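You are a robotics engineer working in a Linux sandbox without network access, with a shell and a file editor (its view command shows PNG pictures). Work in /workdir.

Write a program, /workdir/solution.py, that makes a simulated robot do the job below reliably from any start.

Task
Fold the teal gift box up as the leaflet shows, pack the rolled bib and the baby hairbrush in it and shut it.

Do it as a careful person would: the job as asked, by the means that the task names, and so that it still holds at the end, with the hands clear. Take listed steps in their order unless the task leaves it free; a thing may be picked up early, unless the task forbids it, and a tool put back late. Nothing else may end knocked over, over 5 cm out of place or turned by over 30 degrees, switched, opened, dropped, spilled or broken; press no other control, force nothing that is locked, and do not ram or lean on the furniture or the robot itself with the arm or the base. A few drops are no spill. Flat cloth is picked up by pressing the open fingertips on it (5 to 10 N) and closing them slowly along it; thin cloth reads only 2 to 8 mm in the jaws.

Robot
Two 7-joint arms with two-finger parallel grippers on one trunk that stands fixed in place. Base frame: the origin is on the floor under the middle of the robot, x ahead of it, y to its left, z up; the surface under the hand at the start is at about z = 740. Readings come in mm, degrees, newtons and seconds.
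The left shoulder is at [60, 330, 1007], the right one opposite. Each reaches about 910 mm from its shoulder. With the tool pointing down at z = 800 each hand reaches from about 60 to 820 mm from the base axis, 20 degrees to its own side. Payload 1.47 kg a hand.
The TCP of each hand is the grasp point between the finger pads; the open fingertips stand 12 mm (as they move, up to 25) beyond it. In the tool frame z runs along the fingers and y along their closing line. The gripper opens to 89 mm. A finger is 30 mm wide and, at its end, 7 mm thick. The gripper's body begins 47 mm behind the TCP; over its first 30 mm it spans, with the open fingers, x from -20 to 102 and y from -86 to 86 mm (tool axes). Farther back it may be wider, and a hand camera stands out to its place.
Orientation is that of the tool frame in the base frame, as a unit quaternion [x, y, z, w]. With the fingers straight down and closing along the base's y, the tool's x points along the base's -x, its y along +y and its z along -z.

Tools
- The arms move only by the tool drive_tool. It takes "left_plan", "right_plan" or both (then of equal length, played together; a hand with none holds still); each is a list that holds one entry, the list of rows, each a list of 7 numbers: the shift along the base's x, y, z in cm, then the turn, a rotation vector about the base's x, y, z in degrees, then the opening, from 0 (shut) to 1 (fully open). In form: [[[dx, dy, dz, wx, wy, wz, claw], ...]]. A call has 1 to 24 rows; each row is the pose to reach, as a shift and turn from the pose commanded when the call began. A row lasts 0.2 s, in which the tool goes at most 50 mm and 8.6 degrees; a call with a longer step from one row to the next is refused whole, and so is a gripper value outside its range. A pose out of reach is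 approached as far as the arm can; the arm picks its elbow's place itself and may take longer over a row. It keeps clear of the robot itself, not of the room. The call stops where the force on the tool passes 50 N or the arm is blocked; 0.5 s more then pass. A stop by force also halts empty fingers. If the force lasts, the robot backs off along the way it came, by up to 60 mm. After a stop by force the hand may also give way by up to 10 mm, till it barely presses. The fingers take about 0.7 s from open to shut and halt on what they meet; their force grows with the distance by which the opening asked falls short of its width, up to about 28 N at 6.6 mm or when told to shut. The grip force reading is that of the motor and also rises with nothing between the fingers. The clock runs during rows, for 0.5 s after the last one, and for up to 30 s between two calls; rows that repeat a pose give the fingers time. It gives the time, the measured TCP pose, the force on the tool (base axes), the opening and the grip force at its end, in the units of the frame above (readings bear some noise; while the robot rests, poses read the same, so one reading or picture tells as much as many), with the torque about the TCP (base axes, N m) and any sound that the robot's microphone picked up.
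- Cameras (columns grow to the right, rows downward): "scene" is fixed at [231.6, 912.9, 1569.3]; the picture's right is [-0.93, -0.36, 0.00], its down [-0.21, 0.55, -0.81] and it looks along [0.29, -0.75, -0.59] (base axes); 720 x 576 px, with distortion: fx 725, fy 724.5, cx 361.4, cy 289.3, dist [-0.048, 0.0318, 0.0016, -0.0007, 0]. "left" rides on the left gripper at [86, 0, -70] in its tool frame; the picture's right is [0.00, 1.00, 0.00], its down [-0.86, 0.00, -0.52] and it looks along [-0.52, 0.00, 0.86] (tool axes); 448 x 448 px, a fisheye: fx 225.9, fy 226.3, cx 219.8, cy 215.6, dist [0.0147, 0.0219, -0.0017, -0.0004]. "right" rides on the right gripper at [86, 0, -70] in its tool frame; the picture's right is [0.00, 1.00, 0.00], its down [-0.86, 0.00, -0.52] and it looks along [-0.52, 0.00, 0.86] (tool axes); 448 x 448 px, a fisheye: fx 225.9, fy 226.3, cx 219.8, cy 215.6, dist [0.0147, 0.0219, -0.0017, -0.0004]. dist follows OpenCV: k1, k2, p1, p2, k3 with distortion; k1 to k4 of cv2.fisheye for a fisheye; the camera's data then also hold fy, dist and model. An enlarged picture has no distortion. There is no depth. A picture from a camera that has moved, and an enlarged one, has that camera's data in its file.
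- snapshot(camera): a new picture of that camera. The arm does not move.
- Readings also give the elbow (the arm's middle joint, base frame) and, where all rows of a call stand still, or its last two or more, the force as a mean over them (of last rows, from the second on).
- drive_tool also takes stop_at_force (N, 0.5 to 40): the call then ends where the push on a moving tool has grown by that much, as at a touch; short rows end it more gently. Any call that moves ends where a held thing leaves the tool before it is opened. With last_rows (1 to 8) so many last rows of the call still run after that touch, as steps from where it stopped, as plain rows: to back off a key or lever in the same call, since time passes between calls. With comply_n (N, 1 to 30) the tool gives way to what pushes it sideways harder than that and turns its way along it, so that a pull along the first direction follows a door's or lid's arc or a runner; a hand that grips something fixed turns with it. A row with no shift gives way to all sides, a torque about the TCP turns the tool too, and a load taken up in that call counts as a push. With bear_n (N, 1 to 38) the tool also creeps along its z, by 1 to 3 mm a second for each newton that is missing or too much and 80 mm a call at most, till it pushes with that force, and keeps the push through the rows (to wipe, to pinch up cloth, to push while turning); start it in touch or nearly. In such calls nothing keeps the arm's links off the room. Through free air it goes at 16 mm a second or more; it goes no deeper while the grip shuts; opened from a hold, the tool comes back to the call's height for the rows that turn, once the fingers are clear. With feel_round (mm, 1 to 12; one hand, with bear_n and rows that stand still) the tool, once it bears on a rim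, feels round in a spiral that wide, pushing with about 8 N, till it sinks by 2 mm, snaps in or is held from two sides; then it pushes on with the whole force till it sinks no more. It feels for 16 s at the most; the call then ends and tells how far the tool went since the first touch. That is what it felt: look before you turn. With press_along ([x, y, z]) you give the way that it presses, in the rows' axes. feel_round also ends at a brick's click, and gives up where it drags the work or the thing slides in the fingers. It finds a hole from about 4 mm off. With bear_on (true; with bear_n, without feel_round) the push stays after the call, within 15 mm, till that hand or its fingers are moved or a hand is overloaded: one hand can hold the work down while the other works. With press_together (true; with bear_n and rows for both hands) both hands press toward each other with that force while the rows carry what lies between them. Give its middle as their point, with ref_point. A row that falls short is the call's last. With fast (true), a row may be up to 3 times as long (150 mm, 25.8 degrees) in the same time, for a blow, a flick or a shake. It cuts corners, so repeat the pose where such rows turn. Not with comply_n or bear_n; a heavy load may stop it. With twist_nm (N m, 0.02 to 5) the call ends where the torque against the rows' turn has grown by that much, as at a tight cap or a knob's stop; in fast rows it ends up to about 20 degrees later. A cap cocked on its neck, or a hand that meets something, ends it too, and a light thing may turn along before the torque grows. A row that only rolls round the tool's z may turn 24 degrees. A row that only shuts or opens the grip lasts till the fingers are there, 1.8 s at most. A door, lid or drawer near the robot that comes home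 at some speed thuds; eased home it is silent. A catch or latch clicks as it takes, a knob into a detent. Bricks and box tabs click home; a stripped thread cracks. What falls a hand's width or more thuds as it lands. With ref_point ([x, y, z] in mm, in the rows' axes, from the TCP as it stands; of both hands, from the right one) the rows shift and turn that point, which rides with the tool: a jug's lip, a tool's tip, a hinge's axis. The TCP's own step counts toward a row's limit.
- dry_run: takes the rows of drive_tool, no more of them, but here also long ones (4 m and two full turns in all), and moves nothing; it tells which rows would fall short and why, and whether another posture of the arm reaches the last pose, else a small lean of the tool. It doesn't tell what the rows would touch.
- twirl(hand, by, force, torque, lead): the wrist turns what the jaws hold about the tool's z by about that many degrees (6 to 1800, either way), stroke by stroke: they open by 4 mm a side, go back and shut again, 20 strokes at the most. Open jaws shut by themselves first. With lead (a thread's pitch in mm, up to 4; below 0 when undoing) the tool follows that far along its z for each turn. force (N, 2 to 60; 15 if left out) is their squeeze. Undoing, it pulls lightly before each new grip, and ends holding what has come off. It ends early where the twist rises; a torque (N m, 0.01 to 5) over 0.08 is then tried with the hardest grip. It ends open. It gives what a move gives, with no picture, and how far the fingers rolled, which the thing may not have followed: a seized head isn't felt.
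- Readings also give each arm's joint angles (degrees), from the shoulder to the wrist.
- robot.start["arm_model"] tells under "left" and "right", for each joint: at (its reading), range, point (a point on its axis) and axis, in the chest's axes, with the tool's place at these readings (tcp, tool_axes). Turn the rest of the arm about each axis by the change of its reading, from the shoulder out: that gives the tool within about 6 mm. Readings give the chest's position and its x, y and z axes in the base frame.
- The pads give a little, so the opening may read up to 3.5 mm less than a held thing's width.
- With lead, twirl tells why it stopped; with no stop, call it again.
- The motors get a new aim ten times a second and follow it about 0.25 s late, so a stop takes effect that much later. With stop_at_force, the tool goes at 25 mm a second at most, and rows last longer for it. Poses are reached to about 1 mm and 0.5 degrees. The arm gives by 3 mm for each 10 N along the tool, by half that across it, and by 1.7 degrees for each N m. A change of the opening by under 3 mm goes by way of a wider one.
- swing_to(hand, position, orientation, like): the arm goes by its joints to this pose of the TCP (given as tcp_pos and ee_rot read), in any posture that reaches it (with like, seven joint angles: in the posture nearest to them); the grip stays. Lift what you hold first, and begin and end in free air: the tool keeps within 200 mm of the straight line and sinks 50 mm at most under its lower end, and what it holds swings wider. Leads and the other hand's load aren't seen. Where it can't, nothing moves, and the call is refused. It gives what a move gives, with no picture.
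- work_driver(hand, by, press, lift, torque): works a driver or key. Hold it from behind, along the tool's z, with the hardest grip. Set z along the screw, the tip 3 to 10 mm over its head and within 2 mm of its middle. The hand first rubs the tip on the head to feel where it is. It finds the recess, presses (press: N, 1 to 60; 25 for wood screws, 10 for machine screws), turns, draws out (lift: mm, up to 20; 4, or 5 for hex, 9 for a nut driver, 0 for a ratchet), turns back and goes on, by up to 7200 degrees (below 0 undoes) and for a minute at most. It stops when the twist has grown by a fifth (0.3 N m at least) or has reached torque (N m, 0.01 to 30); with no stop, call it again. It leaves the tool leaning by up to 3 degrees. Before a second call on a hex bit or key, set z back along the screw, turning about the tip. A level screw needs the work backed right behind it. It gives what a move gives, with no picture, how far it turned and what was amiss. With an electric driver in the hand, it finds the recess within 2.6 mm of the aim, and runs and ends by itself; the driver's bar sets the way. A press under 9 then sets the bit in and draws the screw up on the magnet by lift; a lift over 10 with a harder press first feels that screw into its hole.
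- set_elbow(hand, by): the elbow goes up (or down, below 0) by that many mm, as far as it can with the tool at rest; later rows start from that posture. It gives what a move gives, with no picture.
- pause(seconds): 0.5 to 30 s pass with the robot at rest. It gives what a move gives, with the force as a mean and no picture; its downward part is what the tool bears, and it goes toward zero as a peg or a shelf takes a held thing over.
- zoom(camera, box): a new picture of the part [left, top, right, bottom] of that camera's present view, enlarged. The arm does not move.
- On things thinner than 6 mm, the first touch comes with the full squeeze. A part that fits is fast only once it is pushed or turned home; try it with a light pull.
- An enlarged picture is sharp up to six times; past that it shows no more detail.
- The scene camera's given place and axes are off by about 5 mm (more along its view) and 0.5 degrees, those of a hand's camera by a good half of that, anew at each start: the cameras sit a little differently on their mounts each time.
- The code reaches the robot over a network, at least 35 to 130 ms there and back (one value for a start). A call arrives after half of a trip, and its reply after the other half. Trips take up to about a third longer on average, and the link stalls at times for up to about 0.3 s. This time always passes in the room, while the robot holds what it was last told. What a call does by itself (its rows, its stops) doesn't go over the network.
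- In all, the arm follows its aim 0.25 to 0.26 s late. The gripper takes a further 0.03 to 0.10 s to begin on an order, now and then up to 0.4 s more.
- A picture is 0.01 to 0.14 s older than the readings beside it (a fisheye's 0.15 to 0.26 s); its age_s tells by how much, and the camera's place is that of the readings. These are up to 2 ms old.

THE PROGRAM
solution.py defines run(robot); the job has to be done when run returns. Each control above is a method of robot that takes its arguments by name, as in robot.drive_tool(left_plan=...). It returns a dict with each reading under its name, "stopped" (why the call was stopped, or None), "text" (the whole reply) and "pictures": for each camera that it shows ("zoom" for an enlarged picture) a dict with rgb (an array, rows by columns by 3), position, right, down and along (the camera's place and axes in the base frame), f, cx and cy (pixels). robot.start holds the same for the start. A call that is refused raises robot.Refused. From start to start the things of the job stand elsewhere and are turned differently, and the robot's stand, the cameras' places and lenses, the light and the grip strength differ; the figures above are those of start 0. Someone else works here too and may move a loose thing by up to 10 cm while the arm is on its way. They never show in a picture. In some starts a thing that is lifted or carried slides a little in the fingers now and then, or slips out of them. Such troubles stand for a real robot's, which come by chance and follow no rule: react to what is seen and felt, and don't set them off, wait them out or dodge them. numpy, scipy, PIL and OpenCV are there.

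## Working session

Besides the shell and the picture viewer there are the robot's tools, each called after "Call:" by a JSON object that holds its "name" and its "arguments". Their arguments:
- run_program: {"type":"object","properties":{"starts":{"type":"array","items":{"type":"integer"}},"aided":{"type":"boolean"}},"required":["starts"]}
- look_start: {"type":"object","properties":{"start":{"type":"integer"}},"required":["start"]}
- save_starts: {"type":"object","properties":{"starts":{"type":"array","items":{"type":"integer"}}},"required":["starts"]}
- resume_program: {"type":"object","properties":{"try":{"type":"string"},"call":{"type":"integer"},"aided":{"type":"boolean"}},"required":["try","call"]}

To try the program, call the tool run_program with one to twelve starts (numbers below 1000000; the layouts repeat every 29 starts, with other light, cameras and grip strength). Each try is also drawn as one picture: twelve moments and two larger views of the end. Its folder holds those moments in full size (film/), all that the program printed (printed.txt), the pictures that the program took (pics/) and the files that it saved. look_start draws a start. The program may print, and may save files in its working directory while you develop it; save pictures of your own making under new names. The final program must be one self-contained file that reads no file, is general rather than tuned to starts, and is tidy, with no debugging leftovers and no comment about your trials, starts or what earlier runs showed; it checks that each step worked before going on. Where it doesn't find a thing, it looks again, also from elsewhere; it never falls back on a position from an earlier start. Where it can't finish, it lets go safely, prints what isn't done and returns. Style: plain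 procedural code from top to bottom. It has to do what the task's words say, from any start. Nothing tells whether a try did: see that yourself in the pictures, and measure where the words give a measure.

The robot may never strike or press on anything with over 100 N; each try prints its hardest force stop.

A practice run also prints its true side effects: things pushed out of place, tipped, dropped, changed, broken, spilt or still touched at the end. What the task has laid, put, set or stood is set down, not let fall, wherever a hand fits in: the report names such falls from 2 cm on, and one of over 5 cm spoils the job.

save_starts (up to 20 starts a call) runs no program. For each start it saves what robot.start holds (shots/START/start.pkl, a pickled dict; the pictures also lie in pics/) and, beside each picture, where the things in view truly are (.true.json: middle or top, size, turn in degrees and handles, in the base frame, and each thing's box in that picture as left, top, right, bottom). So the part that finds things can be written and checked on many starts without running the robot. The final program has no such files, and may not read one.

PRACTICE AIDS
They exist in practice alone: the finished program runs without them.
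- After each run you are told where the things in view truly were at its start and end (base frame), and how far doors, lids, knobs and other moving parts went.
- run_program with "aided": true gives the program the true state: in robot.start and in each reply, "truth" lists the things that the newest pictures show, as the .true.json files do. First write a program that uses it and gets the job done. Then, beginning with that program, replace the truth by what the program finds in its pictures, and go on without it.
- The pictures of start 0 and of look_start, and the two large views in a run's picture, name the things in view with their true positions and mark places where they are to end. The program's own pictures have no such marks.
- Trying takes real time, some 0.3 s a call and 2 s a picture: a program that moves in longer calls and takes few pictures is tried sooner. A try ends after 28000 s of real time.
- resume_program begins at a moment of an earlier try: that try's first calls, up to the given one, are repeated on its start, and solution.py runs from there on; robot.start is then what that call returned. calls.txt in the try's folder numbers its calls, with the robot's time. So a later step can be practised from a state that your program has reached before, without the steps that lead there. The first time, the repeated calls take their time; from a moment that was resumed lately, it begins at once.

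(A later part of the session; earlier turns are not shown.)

```bash
cd /workdir && sed -n 325,389p src/p4.py; cat src/hook.py
```

```text
# ---------------------------------------------------------------- the job

def back_off():
    """Put down what is held, let go of the card and lift both hands clear."""
    if S.pin and S.pin.pose and force(S.pin.hand)[2] > 8:
        move({S.pin.hand: S.pin.pose}, step=8)
    S.pin = None
    if S.held and width(S.held.hand) < .5 * GRIPS[S.held.name][1]:
        S.things[S.held.name][:2] = measured(S.held.hand).at[:2]
        S.held = None
    if S.held:
        hand, origin = S.held.hand, S.held.origin
        move({hand: lifted(S.aim[hand], origin.at[2] + CARRY - S.aim[hand].at[2])})
        set_down(origin)
    for hand in HANDS:
        if S.aim[hand].opening < width(hand) - 1.5:
            move({hand: measured(hand)._replace(opening=width(hand) + 16)}, hold=3)
    rise = {hand: max(0, S.table + 190 - measured(hand).at[2]) for hand in HANDS}
    move({hand: lifted(measured(hand), rise[hand]) for hand in HANDS}, step=25, free=True)


def attempt(what, step, arguments):
    for _ in range(4):
        try:
            step(*arguments)
            return True
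        except (Hitch, S.robot.Refused) as hitch:
            print(f"Could not {what}: {hitch}")
        for _ in range(3):
            try:
                back_off()
                break
            except (Hitch, S.robot.Refused) as hitch:
                print(f"While backing off: {hitch}")
    return False


STEPS = [
    ("find the blank, the bib and the hairbrush", survey),
    ("bring the blank within reach", arrange),
    ("fold the far side up", fold_side, 1),
    ("fold the near side up", fold_side, -1),
    ("turn the far front ear in", fold_ear, 1, "front"),
    ("turn the near front ear in", fold_ear, -1, "front"),
    ("turn the far back ear in", fold_ear, 1, "back"),
    ("turn the near back ear in", fold_ear, -1, "back"),
    ("crease the top of the front wall", curl_inner_wall),
    ("fold the front wall up and lock it", lock_front),
    ("fold the lid's flap", fold_flap),
    ("fold the lid's far wing", fold_wing, 1),
    ("fold the lid's near wing", fold_wing, -1),
    ("pack the bib", pack, "bib", 28),
    ("pack the hairbrush", pack, "brush", -26),
    ("raise the back wall", raise_back),
    ("shut the lid", shut_lid)]


def run(robot):
    begin(robot)
    for number, (what, step, *arguments) in enumerate(STEPS):
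        if not attempt(what, step, arguments):
            print("Not done: " + "; ".join(entry[0] for entry in STEPS[number:]))
            return
    print("The box is folded, packed and shut.")

import builtins, pickle, sys, traceback, base64
np.set_printoptions(precision=1, suppress=True, linewidth=200)
def vlog(*a):
    with open('verbose.txt','a') as f: builtins.print(*a,file=f)
def log(*a):
    vlog(*a)
    with open('log.txt','a') as f: builtins.print(*a,file=f)
def print(*a): log('#',*a)
TR={}
def truth():
    for t in S.last.get('truth',[]) or []: TR[t['name'].replace('teal gift box ','')]=t
    return TR
def short(k): return k if k=='lid' else ''.join(w[0] for w in k.split())
def tname(k):
    n,f=('left','right') if S.side>0 else ('right','left')
    return k.replace('near',n).replace('far',f).replace('wing','lid wing').replace('flap','lid flap')
def tstate():
    T=truth();b=T.get('teal gift box')
    if not b: return ''
    return '|box %.0f %.0f %.0f y%.1f t%.0f '%(*to_box(b['centre']),(b['yaw']-S.place[2]+90)%180-90,b['tilt'])+' '.join('%s=%.0f'%(short(k),T[tname(k)]['now']) for k in PANELS if tname(k) in T and abs(T[tname(k)].get('now',0))>1.5)
_drive=drive
def drive(rows,options):
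    try: return _drive(rows,options)
    finally:
        for l in S.last['text'].split('\n'):
            if 'reach' in l: log('   !',l[:5],l[-110:])
            elif 'hear' in l: log('   !',l[:130])
            elif ('stopped' in l and 'as was asked' not in l): (vlog if 'left the tool' in l else log)('   !',l[:130])
        if 'blocked' in S.last['text']: vlog(S.last['text'])
        f=sys._getframe(2)
        if f.f_code.co_name in('travel','push'): f=f.f_back
        s='%s:%d t%.0f'%(f.f_code.co_name,f.f_lineno,S.last['time_s'])
        for h in (S.F,S.L):
            s+='|%s %.1f %.1f %.1f F %.0f %.0f %.0f'%('F' if h==S.F else 'L',*fingertip(h),*force(h))+(' w%.1f'%width(h) if width(h)>1 else '')
        vlog(s,tstate())
def look(hand):
    r=S.robot.snapshot(camera=hand);S.last['truth']=r.get('truth',[]);truth()
    S.npic=getattr(S,'npic',0)+1
    return make_view(hand,r['pictures'][hand],S.last)
_fit=fit_box
def fit_box(views,loose=(),calibrate=False):
    n=_fit(views,loose,calibrate);T=truth();b=T.get('teal gift box')
    f=sys._getframe(1)
    while f.f_code.co_name in('see_box','inspect','overview'): f=f.f_back
    s='  see(%s) t%.0f %s n%d mis %s'%(f.f_code.co_name,S.last['time_s'],S.place,n,' '.join('%.0f/%.0f'%tuple(mismatch(v,S.folds)[::2]) for v in views))
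    if b: s+=' err %.1f %.1f y%.1f'%(*-to_box(b['centre'])[:2],-((b['yaw']-S.place[2]+90)%180-90))
    log(s,' '.join('%s=%.0f'%(short(k),S.folds[k])+('/%.0f'%T[tname(k)]['now'] if tname(k) in T else '') for k in loose))
    return n
_ft=find_thing
def find_thing(name,views,near=None):
    p,sc=_ft(name,views,near);t=truth().get({'bib':'rolled bib','brush':'baby hairbrush'}[name])
    log('  find',name,p,'%.2f'%sc,*([] if t is None or p is None else ['err',p[:2]-t['centre'][:2],'%.0f'%((p[2]-t['yaw']+90)%180-90)]))
    return p,sc
_cp=choose_place
def choose_place():
    r=_cp();log('  choose',*r,'edge',S.edge[0],S.edge[1].round(3),len(S.clutter));return r
_att=attempt
def attempt(what,step,arguments):
    n=[e[0] for e in STEPS].index(what)
    st={k:v for k,v in vars(S).items() if k not in('robot','last')};st['start']={k:S.robot.start[k] for k in('arm_model','chest axes','chest position')}
    st['aim']={h:tuple(p) for h,p in S.aim.items()}
    if S.pin: st['pin']=SimpleNamespace(**{**vars(S.pin),'pose':tuple(S.pin.pose)})
    pickle.dump((S.last['time_s'],st,TR),open('state%d.pkl'%n,'wb'))
    log('==',n,what,'t%.1f'%S.last['time_s'],tstate())
    try: return _att(what,step,arguments)
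    except Exception: log(traceback.format_exc());return False
def resume(robot,blob,first,last=99):
    t,st,tr=pickle.loads(base64.b64decode(blob));TR.update(tr)
    S.robot,S.last=robot,robot.start;robot.start.update(st.pop('start'));vars(S).update(st)
    S.aim={h:Pose(*p) for h,p in S.aim.items()}
    if S.pin: S.pin.pose=Pose(*S.pin.pose)
    for what,step,*a in STEPS[first:last]:
        if not attempt(what,step,a): break
    log('== end',tstate())
_run=run
def run(robot):
    _run(robot);log('== end t%.0f'%S.last['time_s'],tstate())
```

```bash
cd /workdir && ls runs | tail -5; cat runs/052*/log.txt | cut -c1-220 | tail -60
```

```text
049_start0
049_start3
050_start0
051_start0
052_start0
  see(fold_ear) t168 [ 556.2 -125.9   -0.4] n384 mis 4/4280 err 0.2 -0.9 y-0.4 fbe=81/81 fs=79/79 ns=78/81
== 7 turn the near back ear in t168.1 |box -0 1 1 y0.4 t0 ns=81 nfe=81 nbe=-7 fs=79 ffe=81 fbe=81
  see(fold_ear) t181 [ 556.  -125.8   -0.3] n400 mis 8/4141 err 0.0 -0.8 y-0.3 fs=79/79 nbe=80/81 ns=83/81
== 8 crease the top of the front wall t181.3 |box -0 1 1 y0.3 t0 ns=81 nfe=81 nbe=81 fs=79 ffe=81 fbe=80
  see(pin) t187 [ 556.5 -125.1   -0.3] n502 mis 4/3982 err 0.5 -0.1 y-0.3 fs=80/79 ns=84/81
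  see(pin) t191 [ 556.3 -125.1   -0.3] n488 mis 6/3467 err 0.3 -0.1 y-0.3 fs=79/79 ns=85/81
   ! stopped in row 13 (left hand): the arm was blocked; the commanded pose is now the measured one
  see(curl_inner_wall) t226 [ 556.7 -118.9   -0.3] n256 mis 5/2507 err 0.7 -0.9 y-0.3 fs=80/79 ns=86/81 wt=80/87
== 9 fold the front wall up and lock it t225.5 |box -1 1 1 y0.3 t0 wt=87 iw=6 ns=81 nfe=81 nbe=81 fs=79 ffe=81 fbe=80
   ! heard: click, click
  see(lock_front) t278 [ 557.5 -119.1    0. ] n188 mis 2/1894 err 1.5 -0.1 y0.0 fs=91/89 fw=91/90 ns=89/89
== 10 fold the lid's flap t278.4 |box -1 0 1 y-0.0 t0 fw=90 wt=83 iw=96 ns=89 nfe=90 nbe=81 fs=89 ffe=90 fbe=80
  see(pin) t286 [ 556.4 -118.7   -0.1] n452 mis 0/2578 err 0.4 0.3 y-0.1 fs=90/89 fw=91/90 ns=89/89
  see(pin) t290 [ 556.2 -118.2   -0.2] n468 mis 3/2008 err 0.2 -0.2 y-0.2 fs=89/89 fw=91/90 ns=89/89
  see(fold_panel) t315 [ 556.7 -117.7   -0.1] n304 mis 2/1639 err 0.7 1.3 y-0.1 fs=89/89 f=55/58 fw=91/90 ns=89/89
== 11 fold the lid's far wing t314.9 |box -1 -1 2 y0.1 t0 fw=90 wt=84 iw=96 f=58 ns=89 nfe=90 nbe=81 fs=89 ffe=90 fbe=80
   ! stopped in row 5 (right hand): the arm was blocked; the commanded pose is now the measured one
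  see(fold_panel) t344 [ 556.1 -116.7    0.1] n238 mis 4/1503 err 0.1 2.3 y0.1 fs=90/89 fw=93/94 f=54/58 fw=90/90 ns=89/89
== 12 fold the lid's near wing t343.8 |box -0 -2 2 y-0.1 t0 fw=90 wt=84 iw=96 f=58 ns=89 nfe=90 nbe=81 fs=89 ffe=90 fbe=80 fw=94
   ! stopped in row 5 (right hand): the arm was blocked; the commanded pose is now the measured one
  see(fold_panel) t371 [ 555.5 -116.3   -0.9] n214 mis 10/1400 err -1.5 1.7 y-0.9 fs=88/89 fw=94/94 f=53/58 fw=90/90 ns=90/89 nw=90/91
== 13 pack the bib t371.1 |box 1 -2 2 y0.9 t0 fw=90 wt=84 iw=96 f=58 ns=89 nfe=90 nbe=81 nw=91 fs=89 ffe=90 fbe=80 fw=94
  see(pack) t375 [ 552.2 -119.9    0. ] n460 mis 0/2900 0/1983 err 0.2 1.1 y0.0 fs=89/89 fw=94/93 f=60/58 fw=90/90 ns=90/89 nw=91/91
  find bib [714.1 276.8  31.7] 1.00 err [-2.9 -3.2] 3
  find bib [713.9 278.6  27.3] 1.00 err [-3.1 -1.4] -2
  find bib [713.4 276.7  31.6] 1.00 err [-3.6 -3.3] 3
# Could not pack the bib: a hand was stopped in row 3 (left hand): the held thing left the tool; the commanded pose is now the measured one
  see(pack) t394 [ 550.6 -120.6   -0.2] n500 mis 0/2948 0/1965 err -1.4 0.4 y-0.2 fs=88/89 fw=93/93 f=60/58 fw=91/90 ns=90/89 nw=91/91
  find bib [711.6 272.8 212.8] 1.00 err [-1.4 -3.2] 3
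  find bib [711.7 272.6  31.9] 1.00 err [-1.3 -3.4] 2
  find bib [709.4 272.9  33.2] 1.00 err [-3.6 -3.1] 3
# Could not pack the bib: a hand was stopped in row 3 (left hand): the held thing left the tool; the commanded pose is now the measured one
  see(pack) t414 [ 551.8 -119.6   -0. ] n524 mis 0/2994 0/1940 err -0.2 1.4 y-0.0 fs=89/89 fw=94/93 f=59/58 fw=90/90 ns=89/89 nw=91/91
  find bib [710.6 270.9  36.6] 1.00 err [-3.4 -2.1] 3
  find bib [710.7 271.8  32. ] 1.00 err [-3.3 -1.2] -2
  find bib [709.6 269.8  36.2] 1.00 err [-4.4 -3.2] 2
  find bib [553.4 -89.8  -2. ] 1.00 err [-4.6  2.2] 0
== 14 pack the hairbrush t437.5 |box 0 -1 1 y0.0 t0 fw=90 wt=84 iw=96 f=58 ns=89 nfe=90 nbe=81 nw=91 fs=89 ffe=90 fbe=80 fw=93
  see(pack) t441 [ 552.  -120.3   -0.1] n484 mis 2/2809 24/1682 err 0.0 0.7 y-0.1 fs=89/89 fw=94/93 f=59/58 fw=88/90 ns=90/89 nw=91/91
  find brush [ 631.2 -411.9  201.8] 0.85 err [2.2 0.1] -2
  find brush [ 632.2 -410.7  202.2] 0.85 err [3.2 1.3] -2
  find brush [ 633.4 -410.1  202.9] 0.83 err [4.4 1.9] -1
  find brush [ 542.7 -145.2  180.3] 0.82 err [-3.3  1.8] -1
== 15 raise the back wall t465.5 |box -0 -1 1 y0.1 t0 fw=90 wt=84 iw=96 f=58 ns=89 nfe=90 nbe=81 nw=91 fs=89 ffe=90 fbe=80 fw=93
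   ! left  hed as far as the arm can: row 10 (row 10: the arm would meet the other arm; short by 33.0 mm and 0.0 degrees)
# Could not raise the back wall: an arm could not reach
   ! left  ached as far as the arm can: row 1 (row 1: the arm would meet the other arm; short by 30.0 mm and 2.0 degrees)
# Could not raise the back wall: an arm could not reach
   ! left  ached as far as the arm can: row 1 (row 1: the arm would meet the other arm; short by 16.0 mm and 0.0 degrees)
# While backing off: an arm could not reach
   ! left  ached as far as the arm can: row 1 (row 1: the arm would meet the other arm; short by 35.0 mm and 2.0 degrees)
# Could not raise the back wall: an arm could not reach
   ! left  ached as far as the arm can: row 1 (row 1: the arm would meet the other arm; short by 13.0 mm and 0.0 degrees)
# While backing off: an arm could not reach
   ! left  oached as far as the arm can: row 1 (row 1: the arm would meet the other arm; short by 4.0 mm and 0.0 degrees)
   ! left  ached as far as the arm can: row 1 (row 1: the arm would meet the other arm; short by 41.0 mm and 1.0 degrees)
# Could not raise the back wall: an arm could not reach
   ! left  oached as far as the arm can: row 1 (row 1: the arm would meet the other arm; short by 7.0 mm and 0.0 degrees)
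# While backing off: an arm could not reach
== end |box -0 -1 1 y0.1 t0 fw=90 wt=84 iw=96 f=58 ns=89 nfe=90 nbe=81 nw=91 fs=89 ffe=90 fbe=80 fw=93
```

```bash
cd /workdir && grep -n -E "pick|carry|set_down|left the tool" runs/052*/verbose.txt | cut -c1-150 | sed -n 1,60p; ls runs/052*/ runs/052*/pics | head -70
```

```text
101:   ! stopped in row 3 (right hand): the held thing left the tool; the commanded pose is now the measured one
104:   ! stopped in row 2 (right hand): the held thing left the tool; the commanded pose is now the measured one
106:   ! stopped in row 3 (right hand): the held thing left the tool; the commanded pose is now the measured one
230:pick:747 t383|F -52.6 -180.2 240.8 F 0 -1 0|L 161.5 398.3 77.2 F 1 1 0 w71.4 |box -0 -1 2 y-0.0 t0 fw=90 wt=84 iw=96 f=58 ns=89 nfe=90 nbe=81 nw=9
232:pick:756 t386|F -52.5 -180.2 240.8 F 1 0 -0|L 161.1 396.2 6.7 F 1 -0 0 w71.4 |box -0 -1 2 y-0.0 t0 fw=90 wt=84 iw=96 f=58 ns=89 nfe=90 nbe=81 nw=9
233:pick:759 t388|F -52.6 -180.2 240.8 F -0 0 0|L 160.8 396.0 2.0 F -0 -0 -0 w47.8 |box -0 -1 2 y-0.0 t0 fw=90 wt=84 iw=96 f=58 ns=89 nfe=90 nbe=81 nw
234:   ! stopped in row 3 (left hand): the held thing left the tool; the commanded pose is now the measured one
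235:carry:790 t390|F -52.6 -180.2 240.8 F -0 1 -0|L 160.4 395.6 68.9 F 0 0 -1 |box -0 -1 2 y-0.0 t0 fw=90 wt=84 iw=96 f=58 ns=89 nfe=90 nbe=81 nw=91 f
236:# Could not pack the bib: a hand was stopped in row 3 (left hand): the held thing left the tool; the commanded pose is now the measured one
246:pick:747 t403|F -49.3 -179.4 240.8 F -0 1 1|L 158.7 394.8 76.1 F 0 0 1 w71.3 |box 1 -0 2 y0.2 t0 fw=90 wt=84 iw=96 f=58 ns=89 nfe=90 nbe=81 nw=91 
248:pick:756 t406|F -49.3 -179.4 240.8 F -1 0 0|L 157.2 394.9 7.0 F 0 1 0 w71.3 |box 1 -0 2 y0.2 t0 fw=90 wt=84 iw=96 f=58 ns=89 nfe=90 nbe=81 nw=91 f
249:pick:759 t408|F -49.3 -179.4 240.8 F -1 -1 -0|L 157.0 394.9 2.0 F -1 -0 0 w48.2 |box 1 -0 2 y0.2 t0 fw=90 wt=84 iw=96 f=58 ns=89 nfe=90 nbe=81 nw=
250:   ! stopped in row 3 (left hand): the held thing left the tool; the commanded pose is now the measured one
251:carry:790 t410|F -49.3 -179.4 240.8 F -0 -0 0|L 156.6 394.4 68.1 F -1 -1 -0 |box 1 -0 2 y0.2 t0 fw=90 wt=84 iw=96 f=58 ns=89 nfe=90 nbe=81 nw=91 f
252:# Could not pack the bib: a hand was stopped in row 3 (left hand): the held thing left the tool; the commanded pose is now the measured one
262:pick:747 t422|F -51.1 -180.6 240.2 F -0 0 1|L 159.9 392.2 77.0 F 1 -1 0 w71.0 |box 0 -1 2 y0.0 t0 fw=90 wt=84 iw=96 f=58 ns=89 nfe=90 nbe=81 nw=91
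264:pick:756 t425|F -51.1 -180.6 240.1 F -0 -0 -1|L 157.9 389.7 5.5 F 0 0 0 w71.0 |box 0 -1 2 y0.0 t0 fw=90 wt=84 iw=96 f=58 ns=89 nfe=90 nbe=81 nw=91
265:pick:759 t427|F -51.1 -180.6 240.1 F -0 0 0|L 157.6 389.8 1.1 F 1 -0 0 w48.1 |box 0 -1 2 y0.0 t0 fw=90 wt=84 iw=96 f=58 ns=89 nfe=90 nbe=81 nw=91 
266:carry:790 t428|F -51.1 -180.6 240.1 F -0 -1 -0|L 157.8 389.6 68.8 F -0 -0 0 w48.1 |box 0 -1 2 y0.0 t0 fw=90 wt=84 iw=96 f=58 ns=89 nfe=90 nbe=81 n
267:set_down:770 t431|F -51.1 -180.6 240.2 F 1 -0 -1|L -0.4 28.0 69.9 F -0 0 -0 w48.1 |box 0 -1 2 y0.0 t0 fw=90 wt=84 iw=96 f=58 ns=89 nfe=90 nbe=81 n
268:set_down:771 t435|F -51.1 -180.6 240.1 F -0 -0 -0|L 0.6 27.7 3.6 F 1 -1 1 w48.1 |box 0 -1 1 y0.0 t0 fw=90 wt=84 iw=96 f=58 ns=89 nfe=90 nbe=81 nw=
269:set_down:775 t436|F -51.1 -180.6 240.1 F -0 0 0|L 0.5 27.7 6.4 F -0 -1 0 w63.2 |box 0 -1 1 y0.0 t0 fw=90 wt=84 iw=96 f=58 ns=89 nfe=90 nbe=81 nw=9
270:set_down:776 t438|F -51.1 -180.6 240.1 F -1 -0 1|L 0.5 28.9 117.2 F 1 0 0 w63.2 |box 0 -1 1 y0.0 t0 fw=90 wt=84 iw=96 f=58 ns=89 nfe=90 nbe=81 nw=
281:pick:747 t450|F 91.1 -285.2 73.1 F 0 1 -0 w40.0|L -52.4 420.3 240.1 F 0 -0 0 |box -0 -1 1 y0.1 t0 fw=90 wt=84 iw=96 f=58 ns=89 nfe=90 nbe=81 nw=91
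283:pick:756 t454|F 93.2 -285.1 2.3 F -0 0 1 w40.0|L -52.4 420.2 240.1 F -1 0 0 |box -0 -1 1 y0.1 t0 fw=90 wt=84 iw=96 f=58 ns=89 nfe=90 nbe=81 nw=91 
284:pick:759 t456|F 93.1 -285.1 0.9 F 1 0 -0 w16.7|L -52.4 420.2 240.1 F 0 0 1 |box -0 -1 1 y0.1 t0 fw=90 wt=84 iw=96 f=58 ns=89 nfe=90 nbe=81 nw=91 f
285:carry:790 t457|F 93.0 -285.2 69.0 F 0 1 -1 w16.7|L -52.4 420.2 240.1 F -1 -1 1 |box -0 -1 1 y0.1 t0 fw=90 wt=84 iw=96 f=58 ns=89 nfe=90 nbe=81 nw=
286:set_down:770 t459|F 13.1 -26.7 69.5 F 1 1 0 w16.7|L -52.4 420.2 240.1 F 1 0 -0 |box -0 -1 1 y0.1 t0 fw=90 wt=84 iw=96 f=58 ns=89 nfe=90 nbe=81 nw=
287:set_down:771 t463|F 11.9 -26.2 4.0 F -0 -0 2 w16.7|L -52.4 420.2 240.1 F 0 -0 1 |box -0 -1 1 y0.1 t0 fw=90 wt=84 iw=96 f=58 ns=89 nfe=90 nbe=81 nw
288:set_down:775 t464|F 11.7 -26.3 4.0 F -0 0 0 w31.5|L -52.4 420.2 240.1 F -0 0 -1 |box -0 -1 1 y0.1 t0 fw=90 wt=84 iw=96 f=58 ns=89 nfe=90 nbe=81 nw
289:set_down:776 t466|F 11.4 -26.3 113.2 F -0 1 0 w31.5|L -52.4 420.2 240.1 F 0 -0 -1 |box -0 -1 1 y0.1 t0 fw=90 wt=84 iw=96 f=58 ns=89 nfe=90 nbe=81 
runs/052_start0/:
calls.txt
film
film.png
log.txt
pics
printed.txt
solution.py
state10.pkl
state11.pkl
state12.pkl
state13.pkl
state14.pkl
state15.pkl
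state4.pkl
state5.pkl
state6.pkl
state7.pkl
state8.pkl
state9.pkl
verbose.txt

runs/052_start0/pics:
087_right.json
087_right.png
095_right.json
095_right.png
102_right.json
102_right.png
108_left.json
108_left.png
113_left.json
113_left.png
120_left.json
120_left.png
127_left.json
127_left.png
133_right.json
133_right.png
137_right.json
137_right.png
156_right.json
156_right.png
194_right.json
194_right.png
199_left.json
199_left.png
204_left.json
204_left.png
218_left.json
218_left.png
234_left.json
234_left.png
249_left.json
249_left.png
252_left.json
252_left.png
253_right.json
253_right.png
257_left.json
257_left.png
260_left.json
260_left.png
262_left.json
262_left.png
268_left.json
268_left.png
269_right.json
269_right.png
272_left.json
```

```bash
cd /workdir && sed -n 256,282p runs/052*/calls.txt | cut -c1-260; tail -30 runs/052*/printed.txt | cut -c1-400; cat runs/047*/log.txt | cut -c1-200 | tail -50
```

```text
256 428.4 s drive_tool
257 431.4 s drive_tool
258 434.6 s drive_tool
259 436.2 s drive_tool
260 437.5 s drive_tool
261 437.6 s snapshot
262 440.8 s drive_tool
263 440.8 s snapshot
264 440.9 s snapshot
265 443.2 s drive_tool
266 447.1 s drive_tool
267 447.1 s snapshot
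268 448.1 s drive_tool
269 449.1 s drive_tool
270 449.1 s snapshot
271 450.3 s drive_tool
272 450.4 s snapshot
273 453.8 s drive_tool
274 456.1 s drive_tool
275 457.2 s drive_tool
276 459.4 s drive_tool
277 462.6 s drive_tool
278 464.1 s drive_tool
279 465.5 s drive_tool
280 465.5 s snapshot
281 468.3 s drive_tool
282 469.9 s drive_tool
end t262|F 0.2 198.9 7.9 F -0 1 24|L -0.4 279.6 33.9 F -0 4 1|box 0 0 1 y-3 t0 fw=90 iw=97 lbe=79 lfe=90 ls=89 lf=106 rbe=79 rfe=90 rs=89 wt=82
end t266|F 0.2 198.9 7.9 F 0 1 24|L -0.4 279.3 33.8 F -0 3 1|box 0 0 1 y-3 t0 fw=90 iw=97 lbe=79 lfe=90 ls=89 lf=106 rbe=79 rfe=90 rs=89 wt=82
free t267|F 0.2 198.9 7.9 F -1 -1 24|L -1.3 327.3 99.6 F -0 -1 0|box 0 0 2 y-3 t0 fw=90 iw=97 lbe=79 lfe=90 ls=89 lf=59 rbe=79 rfe=90 rs=89 wt=82
touch t272|F 0.2 198.9 7.9 F -5 -0 24|L 142.5 215.5 5.3 F 10 -1 1|box 0 0 2 y-3 t0 fw=90 iw=97 lbe=79 lfe=90 ls=89 lf=59 rbe=79 rfe=90 rs=89 wt=82
edge -0.4 t274|F 0.2 199.0 7.9 F -10 -1 24|L 141.9 215.7 5.3 F 14 0 2|box 0 0 2 y-3 t0 fw=90 iw=97 lbe=79 lfe=90 ls=89 lf=59 rbe=79 rfe=90 rs=89 wt=82
first t277|F 0.2 199.0 7.9 F -9 -0 24|L 135.0 215.5 25.3 F 14 -1 3|box 0 0 2 y-3 t0 fw=90 iw=97 lbe=79 lfe=90 ls=89 lf=59 rbe=79 rfe=90 rlw=28 rs=89 wt=82
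first t279|F 0.1 198.9 7.9 F -9 0 26|L 126.4 215.6 37.1 F 11 -0 7|box 0 0 2 y-3 t0 fw=90 iw=97 lbe=79 lfe=90 ls=89 lf=59 rbe=79 rfe=90 rlw=47 rs=89 wt=82
rest t280|F 0.2 198.9 8.0 F 0 1 25|L 159.2 215.3 9.9 F 0 0 0|box 0 0 2 y-3 t0 fw=90 iw=97 lbe=79 lfe=90 ls=89 lf=59 rbe=79 rfe=90 rlw=20 rs=89 wt=82
60 t283|F 0.1 198.9 8.0 F 0 1 25|L 126.8 214.8 31.7 F 2 -1 -1|box 0 0 2 y-3 t0 fw=90 iw=97 lbe=79 lfe=90 ls=89 lf=59 rbe=79 rfe=90 rlw=63 rs=89 wt=82
end t286|F 0.1 198.9 8.0 F -0 1 25|L 64.9 214.9 15.9 F 2 0 2|box 0 0 2 y-3 t0 fw=90 iw=97 lbe=79 lfe=90 ls=89 lf=59 rbe=79 rfe=90 rlw=165 rs=89 wt=82
end t290|F 0.1 198.9 8.0 F -1 1 25|L 64.1 215.1 14.4 F 2 -1 2|box 0 0 2 y-3 t0 fw=90 iw=97 lbe=79 lfe=90 ls=89 lf=59 rbe=79 rfe=90 rlw=168 rs=89 wt=82
free t292|F 0.1 198.9 8.0 F -0 1 26|L 120.7 215.0 104.9 F -0 -0 1|box 0 0 2 y-3 t0 fw=90 iw=97 lbe=79 lfe=90 ls=89 lf=59 rbe=79 rfe=90 rlw=96 rs=89 wt=82
touch t297|F 0.0 198.9 8.0 F 5 1 25|L -143.7 215.6 4.4 F -10 -0 2|box 0 0 2 y-3 t0 fw=90 iw=97 lbe=79 lfe=90 ls=89 lf=59 rbe=79 rfe=90 rlw=96 rs=89 wt=82
edge -0.1 t299|F -0.0 198.9 8.0 F 9 2 25|L -143.8 215.6 4.2 F -14 -2 -1|box 0 0 2 y-3 t0 fw=90 iw=97 lbe=79 lfe=90 ls=89 lf=59 rbe=79 rfe=90 rlw=96 rs=89 wt=82
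first t302|F -0.1 198.9 8.0 F 8 -1 26|L -134.6 215.4 27.5 F -10 -0 2|box 0 0 2 y-3 t0 fw=90 iw=97 lbe=79 lfe=90 llw=31 ls=89 lf=59 rbe=79 rfe=90 rlw=96 rs=89 wt=82
first t304|F -0.0 198.9 8.0 F 7 -0 26|L -127.8 215.4 37.1 F -9 0 3|box 0 0 2 y-3 t0 fw=90 iw=97 lbe=79 lfe=90 llw=47 ls=89 lf=59 rbe=79 rfe=90 rlw=96 rs=89 wt=83
rest t305|F -0.0 198.9 7.9 F 1 1 24|L -159.0 216.0 9.5 F -1 1 1|box 0 0 2 y-3 t0 fw=90 iw=97 lbe=79 lfe=90 llw=20 ls=89 lf=59 rbe=79 rfe=90 rlw=96 rs=89 wt=83
60 t307|F 0.1 198.7 8.1 F 1 2 24|L -128.6 215.1 32.9 F -8 4 7|box 0 0 2 y-3 t0 fw=90 iw=97 lbe=79 lfe=90 llw=59 ls=89 lf=59 rbe=79 rfe=90 rlw=96 rs=89 wt=83
end t310|F 0.1 198.7 8.1 F 1 1 25|L -65.5 214.6 17.9 F -0 -1 4|box 0 0 2 y-3 t0 fw=90 iw=97 lbe=79 lfe=90 llw=161 ls=89 lf=59 rbe=79 rfe=90 rlw=96 rs=89 wt=83
end t314|F 0.1 198.7 8.1 F 1 1 25|L -65.5 214.6 17.8 F -1 -1 3|box 0 0 2 y-3 t0 fw=90 iw=97 lbe=79 lfe=90 llw=161 ls=89 lf=59 rbe=79 rfe=90 rlw=96 rs=89 wt=83
free t316|F 0.3 198.7 8.0 F 1 -0 25|L -121.6 214.6 103.5 F -0 1 1|box 0 0 2 y-3 t0 fw=90 iw=97 lbe=79 lfe=90 llw=93 ls=89 lf=59 rbe=79 rfe=90 rlw=96 rs=89 wt=83
braced t321|F 0.0 -61.3 62.0 F -1 0 18|L -121.0 214.5 103.6 F 0 1 -0|box 0 0 2 y-3 t0 fw=90 iw=95 lbe=79 lfe=90 llw=93 ls=89 lf=59 rbe=79 rfe=90 rlw=96 rs=89 wt=84
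ear90 t324|L -57.2 89.7 16.2 F -1 -0 0|box 0 0 2 y-3 t0 fw=90 iw=91 lbe=88 lfe=90 llw=93 ls=89 lf=59 rbe=79 rfe=90 rlw=96 rs=89 wt=88
ear164 t326|L -73.7 42.1 17.0 F 1 0 1|box 0 0 2 y-3 t0 fw=90 iw=90 lbe=165 lfe=90 llw=93 ls=89 lf=59 rbe=79 rfe=90 rlw=96 rs=89 wt=89
free t332|L -68.8 107.2 85.7 F 0 -0 -0|box 0 0 2 y-3 t0 fw=90 iw=90 lbe=95 lfe=90 llw=93 ls=89 lf=59 rbe=79 rfe=90 rlw=96 rs=89 wt=90
ear90 t334|L 58.0 89.7 17.1 F 1 1 1|box 0 0 2 y-3 t0 fw=90 iw=89 lbe=95 lfe=90 llw=93 ls=89 lf=59 rbe=88 rfe=90 rlw=96 rs=89 wt=90
ear164 t336|L 73.1 42.6 16.8 F -1 -0 -0|box 0 0 2 y-3 t0 fw=90 iw=89 lbe=95 lfe=90 llw=93 ls=89 lf=59 rbe=165 rfe=90 rlw=96 rs=89 wt=90
free t342|L 67.7 107.5 86.2 F 0 -0 1|box 0 0 2 y-3 t0 fw=90 iw=89 lbe=95 lfe=90 llw=93 ls=89 lf=59 rbe=95 rfe=90 rlw=96 rs=89 wt=90
grip t346|F 0.0 -61.3 61.7 F -0 -1 17|L -91.1 215.9 21.6 F 1 -0 0 w3.0 g25|box 0 -1 2 y-3 t0 fw=90 iw=89 lbe=95 lfe=90 llw=90 ls=89 lf=59 rbe=95 rfe=90 rlw=96 rs=89 wt=91
hauled t351|F 1.2 -62.8 61.8 F 2 -3 16|L -91.9 129.2 132.9 F -3 5 0 w3.0 g24|box 0 -3 3 y-3 t1 bw=62 fw=90 iw=88 lbe=95 lfe=91 llw=90 ls=89 lid=-7 lf=59 rbe=95 rfe=91 rlw=96 rs=89 wt=91
free t353|F 1.2 -62.2 61.8 F 2 -1 17|L -91.3 106.6 181.5 F 0 -0 0 w44.6 g0|box 0 -3 1 y-3 t0 bw=17 fw=90 iw=88 lbe=95 lfe=90 llw=91 ls=89 lid=-2 lf=59 rbe=95 rfe=90 rlw=96 rs=89 wt=92
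behind t356|F 1.1 -62.3 61.6 F 1 -1 18|L -0.3 319.0 21.4 F -1 0 -0|box 0 -3 1 y-3 t0 bw=17 fw=90 iw=88 lbe=95 lfe=90 llw=91 ls=89 lid=-2 lf=59 rbe=95 rfe=90 rlw=96 rs=89 wt=92
push-40 t360|F 1.0 -62.3 61.6 F 1 -1 18|L -1.1 207.3 125.1 F -0 1 0|box 0 -3 2 y-3 t0 bw=17 fw=90 iw=88 lbe=95 lfe=90 llw=91 ls=89 lid=4 lf=59 rbe=95 rfe=90 rlw=96 rs=90 wt=92
push0 t362|F 1.0 -62.2 61.6 F 1 -1 17|L 0.3 91.2 143.5 F -1 0 0|box 0 -2 1 y-3 t0 bw=84 fw=90 iw=88 lbe=95 lfe=90 llw=91 ls=90 lid=8 lf=59 rbe=95 rfe=90 rlw=96 rs=90 wt=92
push40 t364|F 0.9 -62.3 61.6 F 2 -1 17|L -1.4 56.6 90.4 F -0 1 2|box 0 -2 1 y-3 t0 bw=91 fw=90 iw=87 lbe=95 lfe=90 llw=91 ls=90 lid=39 lf=59 rbe=95 rfe=90 rlw=96 rs=90 wt=92
backed t366|F -0.0 -94.4 27.9 F 1 -2 1|L -1.5 56.9 90.2 F -0 3 3|box 0 -2 1 y-3 t0 bw=91 fw=90 iw=87 lbe=95 lfe=90 llw=91 ls=90 lid=38 lf=59 rbe=95 rfe=90 rlw=96 rs=90 wt=92
66 t368|F -0.9 -93.3 28.3 F -0 -2 0|L -1.3 44.1 74.3 F -0 1 2|box 0 -1 1 y-3 t0 bw=91 fw=90 iw=87 lbe=95 lfe=90 llw=91 ls=90 lid=67 lf=59 rbe=95 rfe=90 rlw=96 rs=90 wt=92
ready t369|F -0.2 -116.5 70.9 F -0 0 -0|L -1.3 43.7 74.7 F 0 1 2|box 0 -3 1 y-3 t0 bw=91 fw=90 iw=87 lbe=95 lfe=90 llw=91 ls=90 lid=67 lf=59 rbe=95 rfe=90 rlw=96 rs=90 wt=92
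tuck t370|F -0.3 -102.0 69.0 F 0 -2 1|L -1.3 44.4 75.8 F -1 1 4|box 0 -3 1 y-3 t0 bw=90 fw=90 iw=87 lbe=95 lfe=90 llw=91 ls=90 lid=65 lf=67 rbe=95 rfe=90 rlw=96 rs=90 wt=92
tuck t372|F 0.2 -95.2 65.7 F 1 -1 0|L -1.2 44.7 76.6 F -2 2 5|box 0 -3 1 y-3 t0 bw=90 fw=90 iw=87 lbe=95 lfe=90 llw=91 ls=90 lid=64 lf=78 rbe=95 rfe=90 rlw=96 rs=90 wt=92
tuck t373|F 0.3 -86.8 63.7 F 1 -3 -1|L -1.0 45.0 77.5 F -3 3 7|box 1 -3 1 y-3 t0 bw=91 fw=90 iw=87 lbe=95 lfe=90 llw=91 ls=89 lid=63 lf=90 rbe=95 rfe=90 rlw=96 rs=90 wt=92
tuck t375|F 0.1 -76.9 61.9 F 1 -3 0|L -0.6 45.2 78.0 F -2 4 8|box 1 -3 1 y-3 t0 bw=91 fw=90 iw=87 lbe=95 lfe=90 llw=91 ls=89 lid=62 lf=104 rbe=95 rfe=90 rlw=96 rs=90 wt=92
in70 t376|F -0.3 -77.1 61.4 F 0 -3 -1|L 0.7 43.6 77.2 F -3 5 10|box 2 -4 1 y-3 t0 bw=91 fw=90 iw=87 lbe=95 lfe=90 llw=91 ls=89 lid=63 lf=107 rbe=95 rfe=90 rlw=96 rs=90 wt=92
in74 t377|F -0.1 -76.7 62.1 F -0 -2 -0|L 1.0 41.6 72.3 F 1 2 7|box 2 -4 1 y-3 t0 bw=90 fw=90 iw=87 lbe=95 lfe=90 llw=91 ls=89 lid=70 lf=112 rbe=95 rfe=90 rlw=96 rs=90 wt=92
in78 t378|F -0.1 -77.2 61.7 F 1 -2 0|L 1.0 40.6 70.3 F -1 2 8|box 2 -4 1 y-3 t0 bw=91 fw=90 iw=87 lbe=95 lfe=90 llw=91 ls=89 lid=72 lf=113 rbe=95 rfe=90 rlw=96 rs=89 wt=92
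Foff t379|F -0.4 -124.1 70.4 F 0 1 -0|L 0.2 40.6 66.8 F 2 1 3|box 2 -4 1 y-3 t0 bw=90 fw=90 iw=87 lbe=95 lfe=90 llw=91 ls=89 lid=77 lf=97 rbe=95 rfe=90 rlw=96 rs=89 wt=92
90 t381|F -0.9 -123.3 70.2 F 0 1 0|L -0.7 39.6 55.5 F -1 2 5|box 1 -5 1 y-3 t0 bw=88 fw=90 iw=87 lbe=94 lfe=90 llw=91 ls=89 lid=92 lf=88 rbe=94 rfe=90 rlw=96 rs=89 wt=92
press t383|F -0.9 -123.3 70.3 F -0 -0 0|L -0.6 38.6 55.0 F -3 1 10|box 1 -5 1 y-3 t0 bw=89 fw=90 iw=87 lbe=95 lfe=90 llw=91 ls=90 lid=92 lf=88 rbe=95 rfe=90 rlw=96 rs=90 wt=92
release t391|F -0.8 -123.4 70.1 F 1 0 -0|L -1.5 40.2 113.1 F -0 0 -0|box 0 -4 1 y-3 t0 bw=88 fw=90 iw=87 lbe=94 lfe=90 llw=91 ls=90 lid=94 lf=86 rbe=94 rfe=90 rlw=96 rs=90 wt=93
later t396|F -0.9 -123.4 70.1 F 0 -0 1|L -1.5 40.1 113.3 F 0 -0 -0|box 0 -4 1 y-3 t0 bw=88 fw=90 iw=87 lbe=94 lfe=90 llw=91 ls=90 lid=94 lf=86 rbe=94 rfe=90 rlw=96 rs=90 wt=93
```

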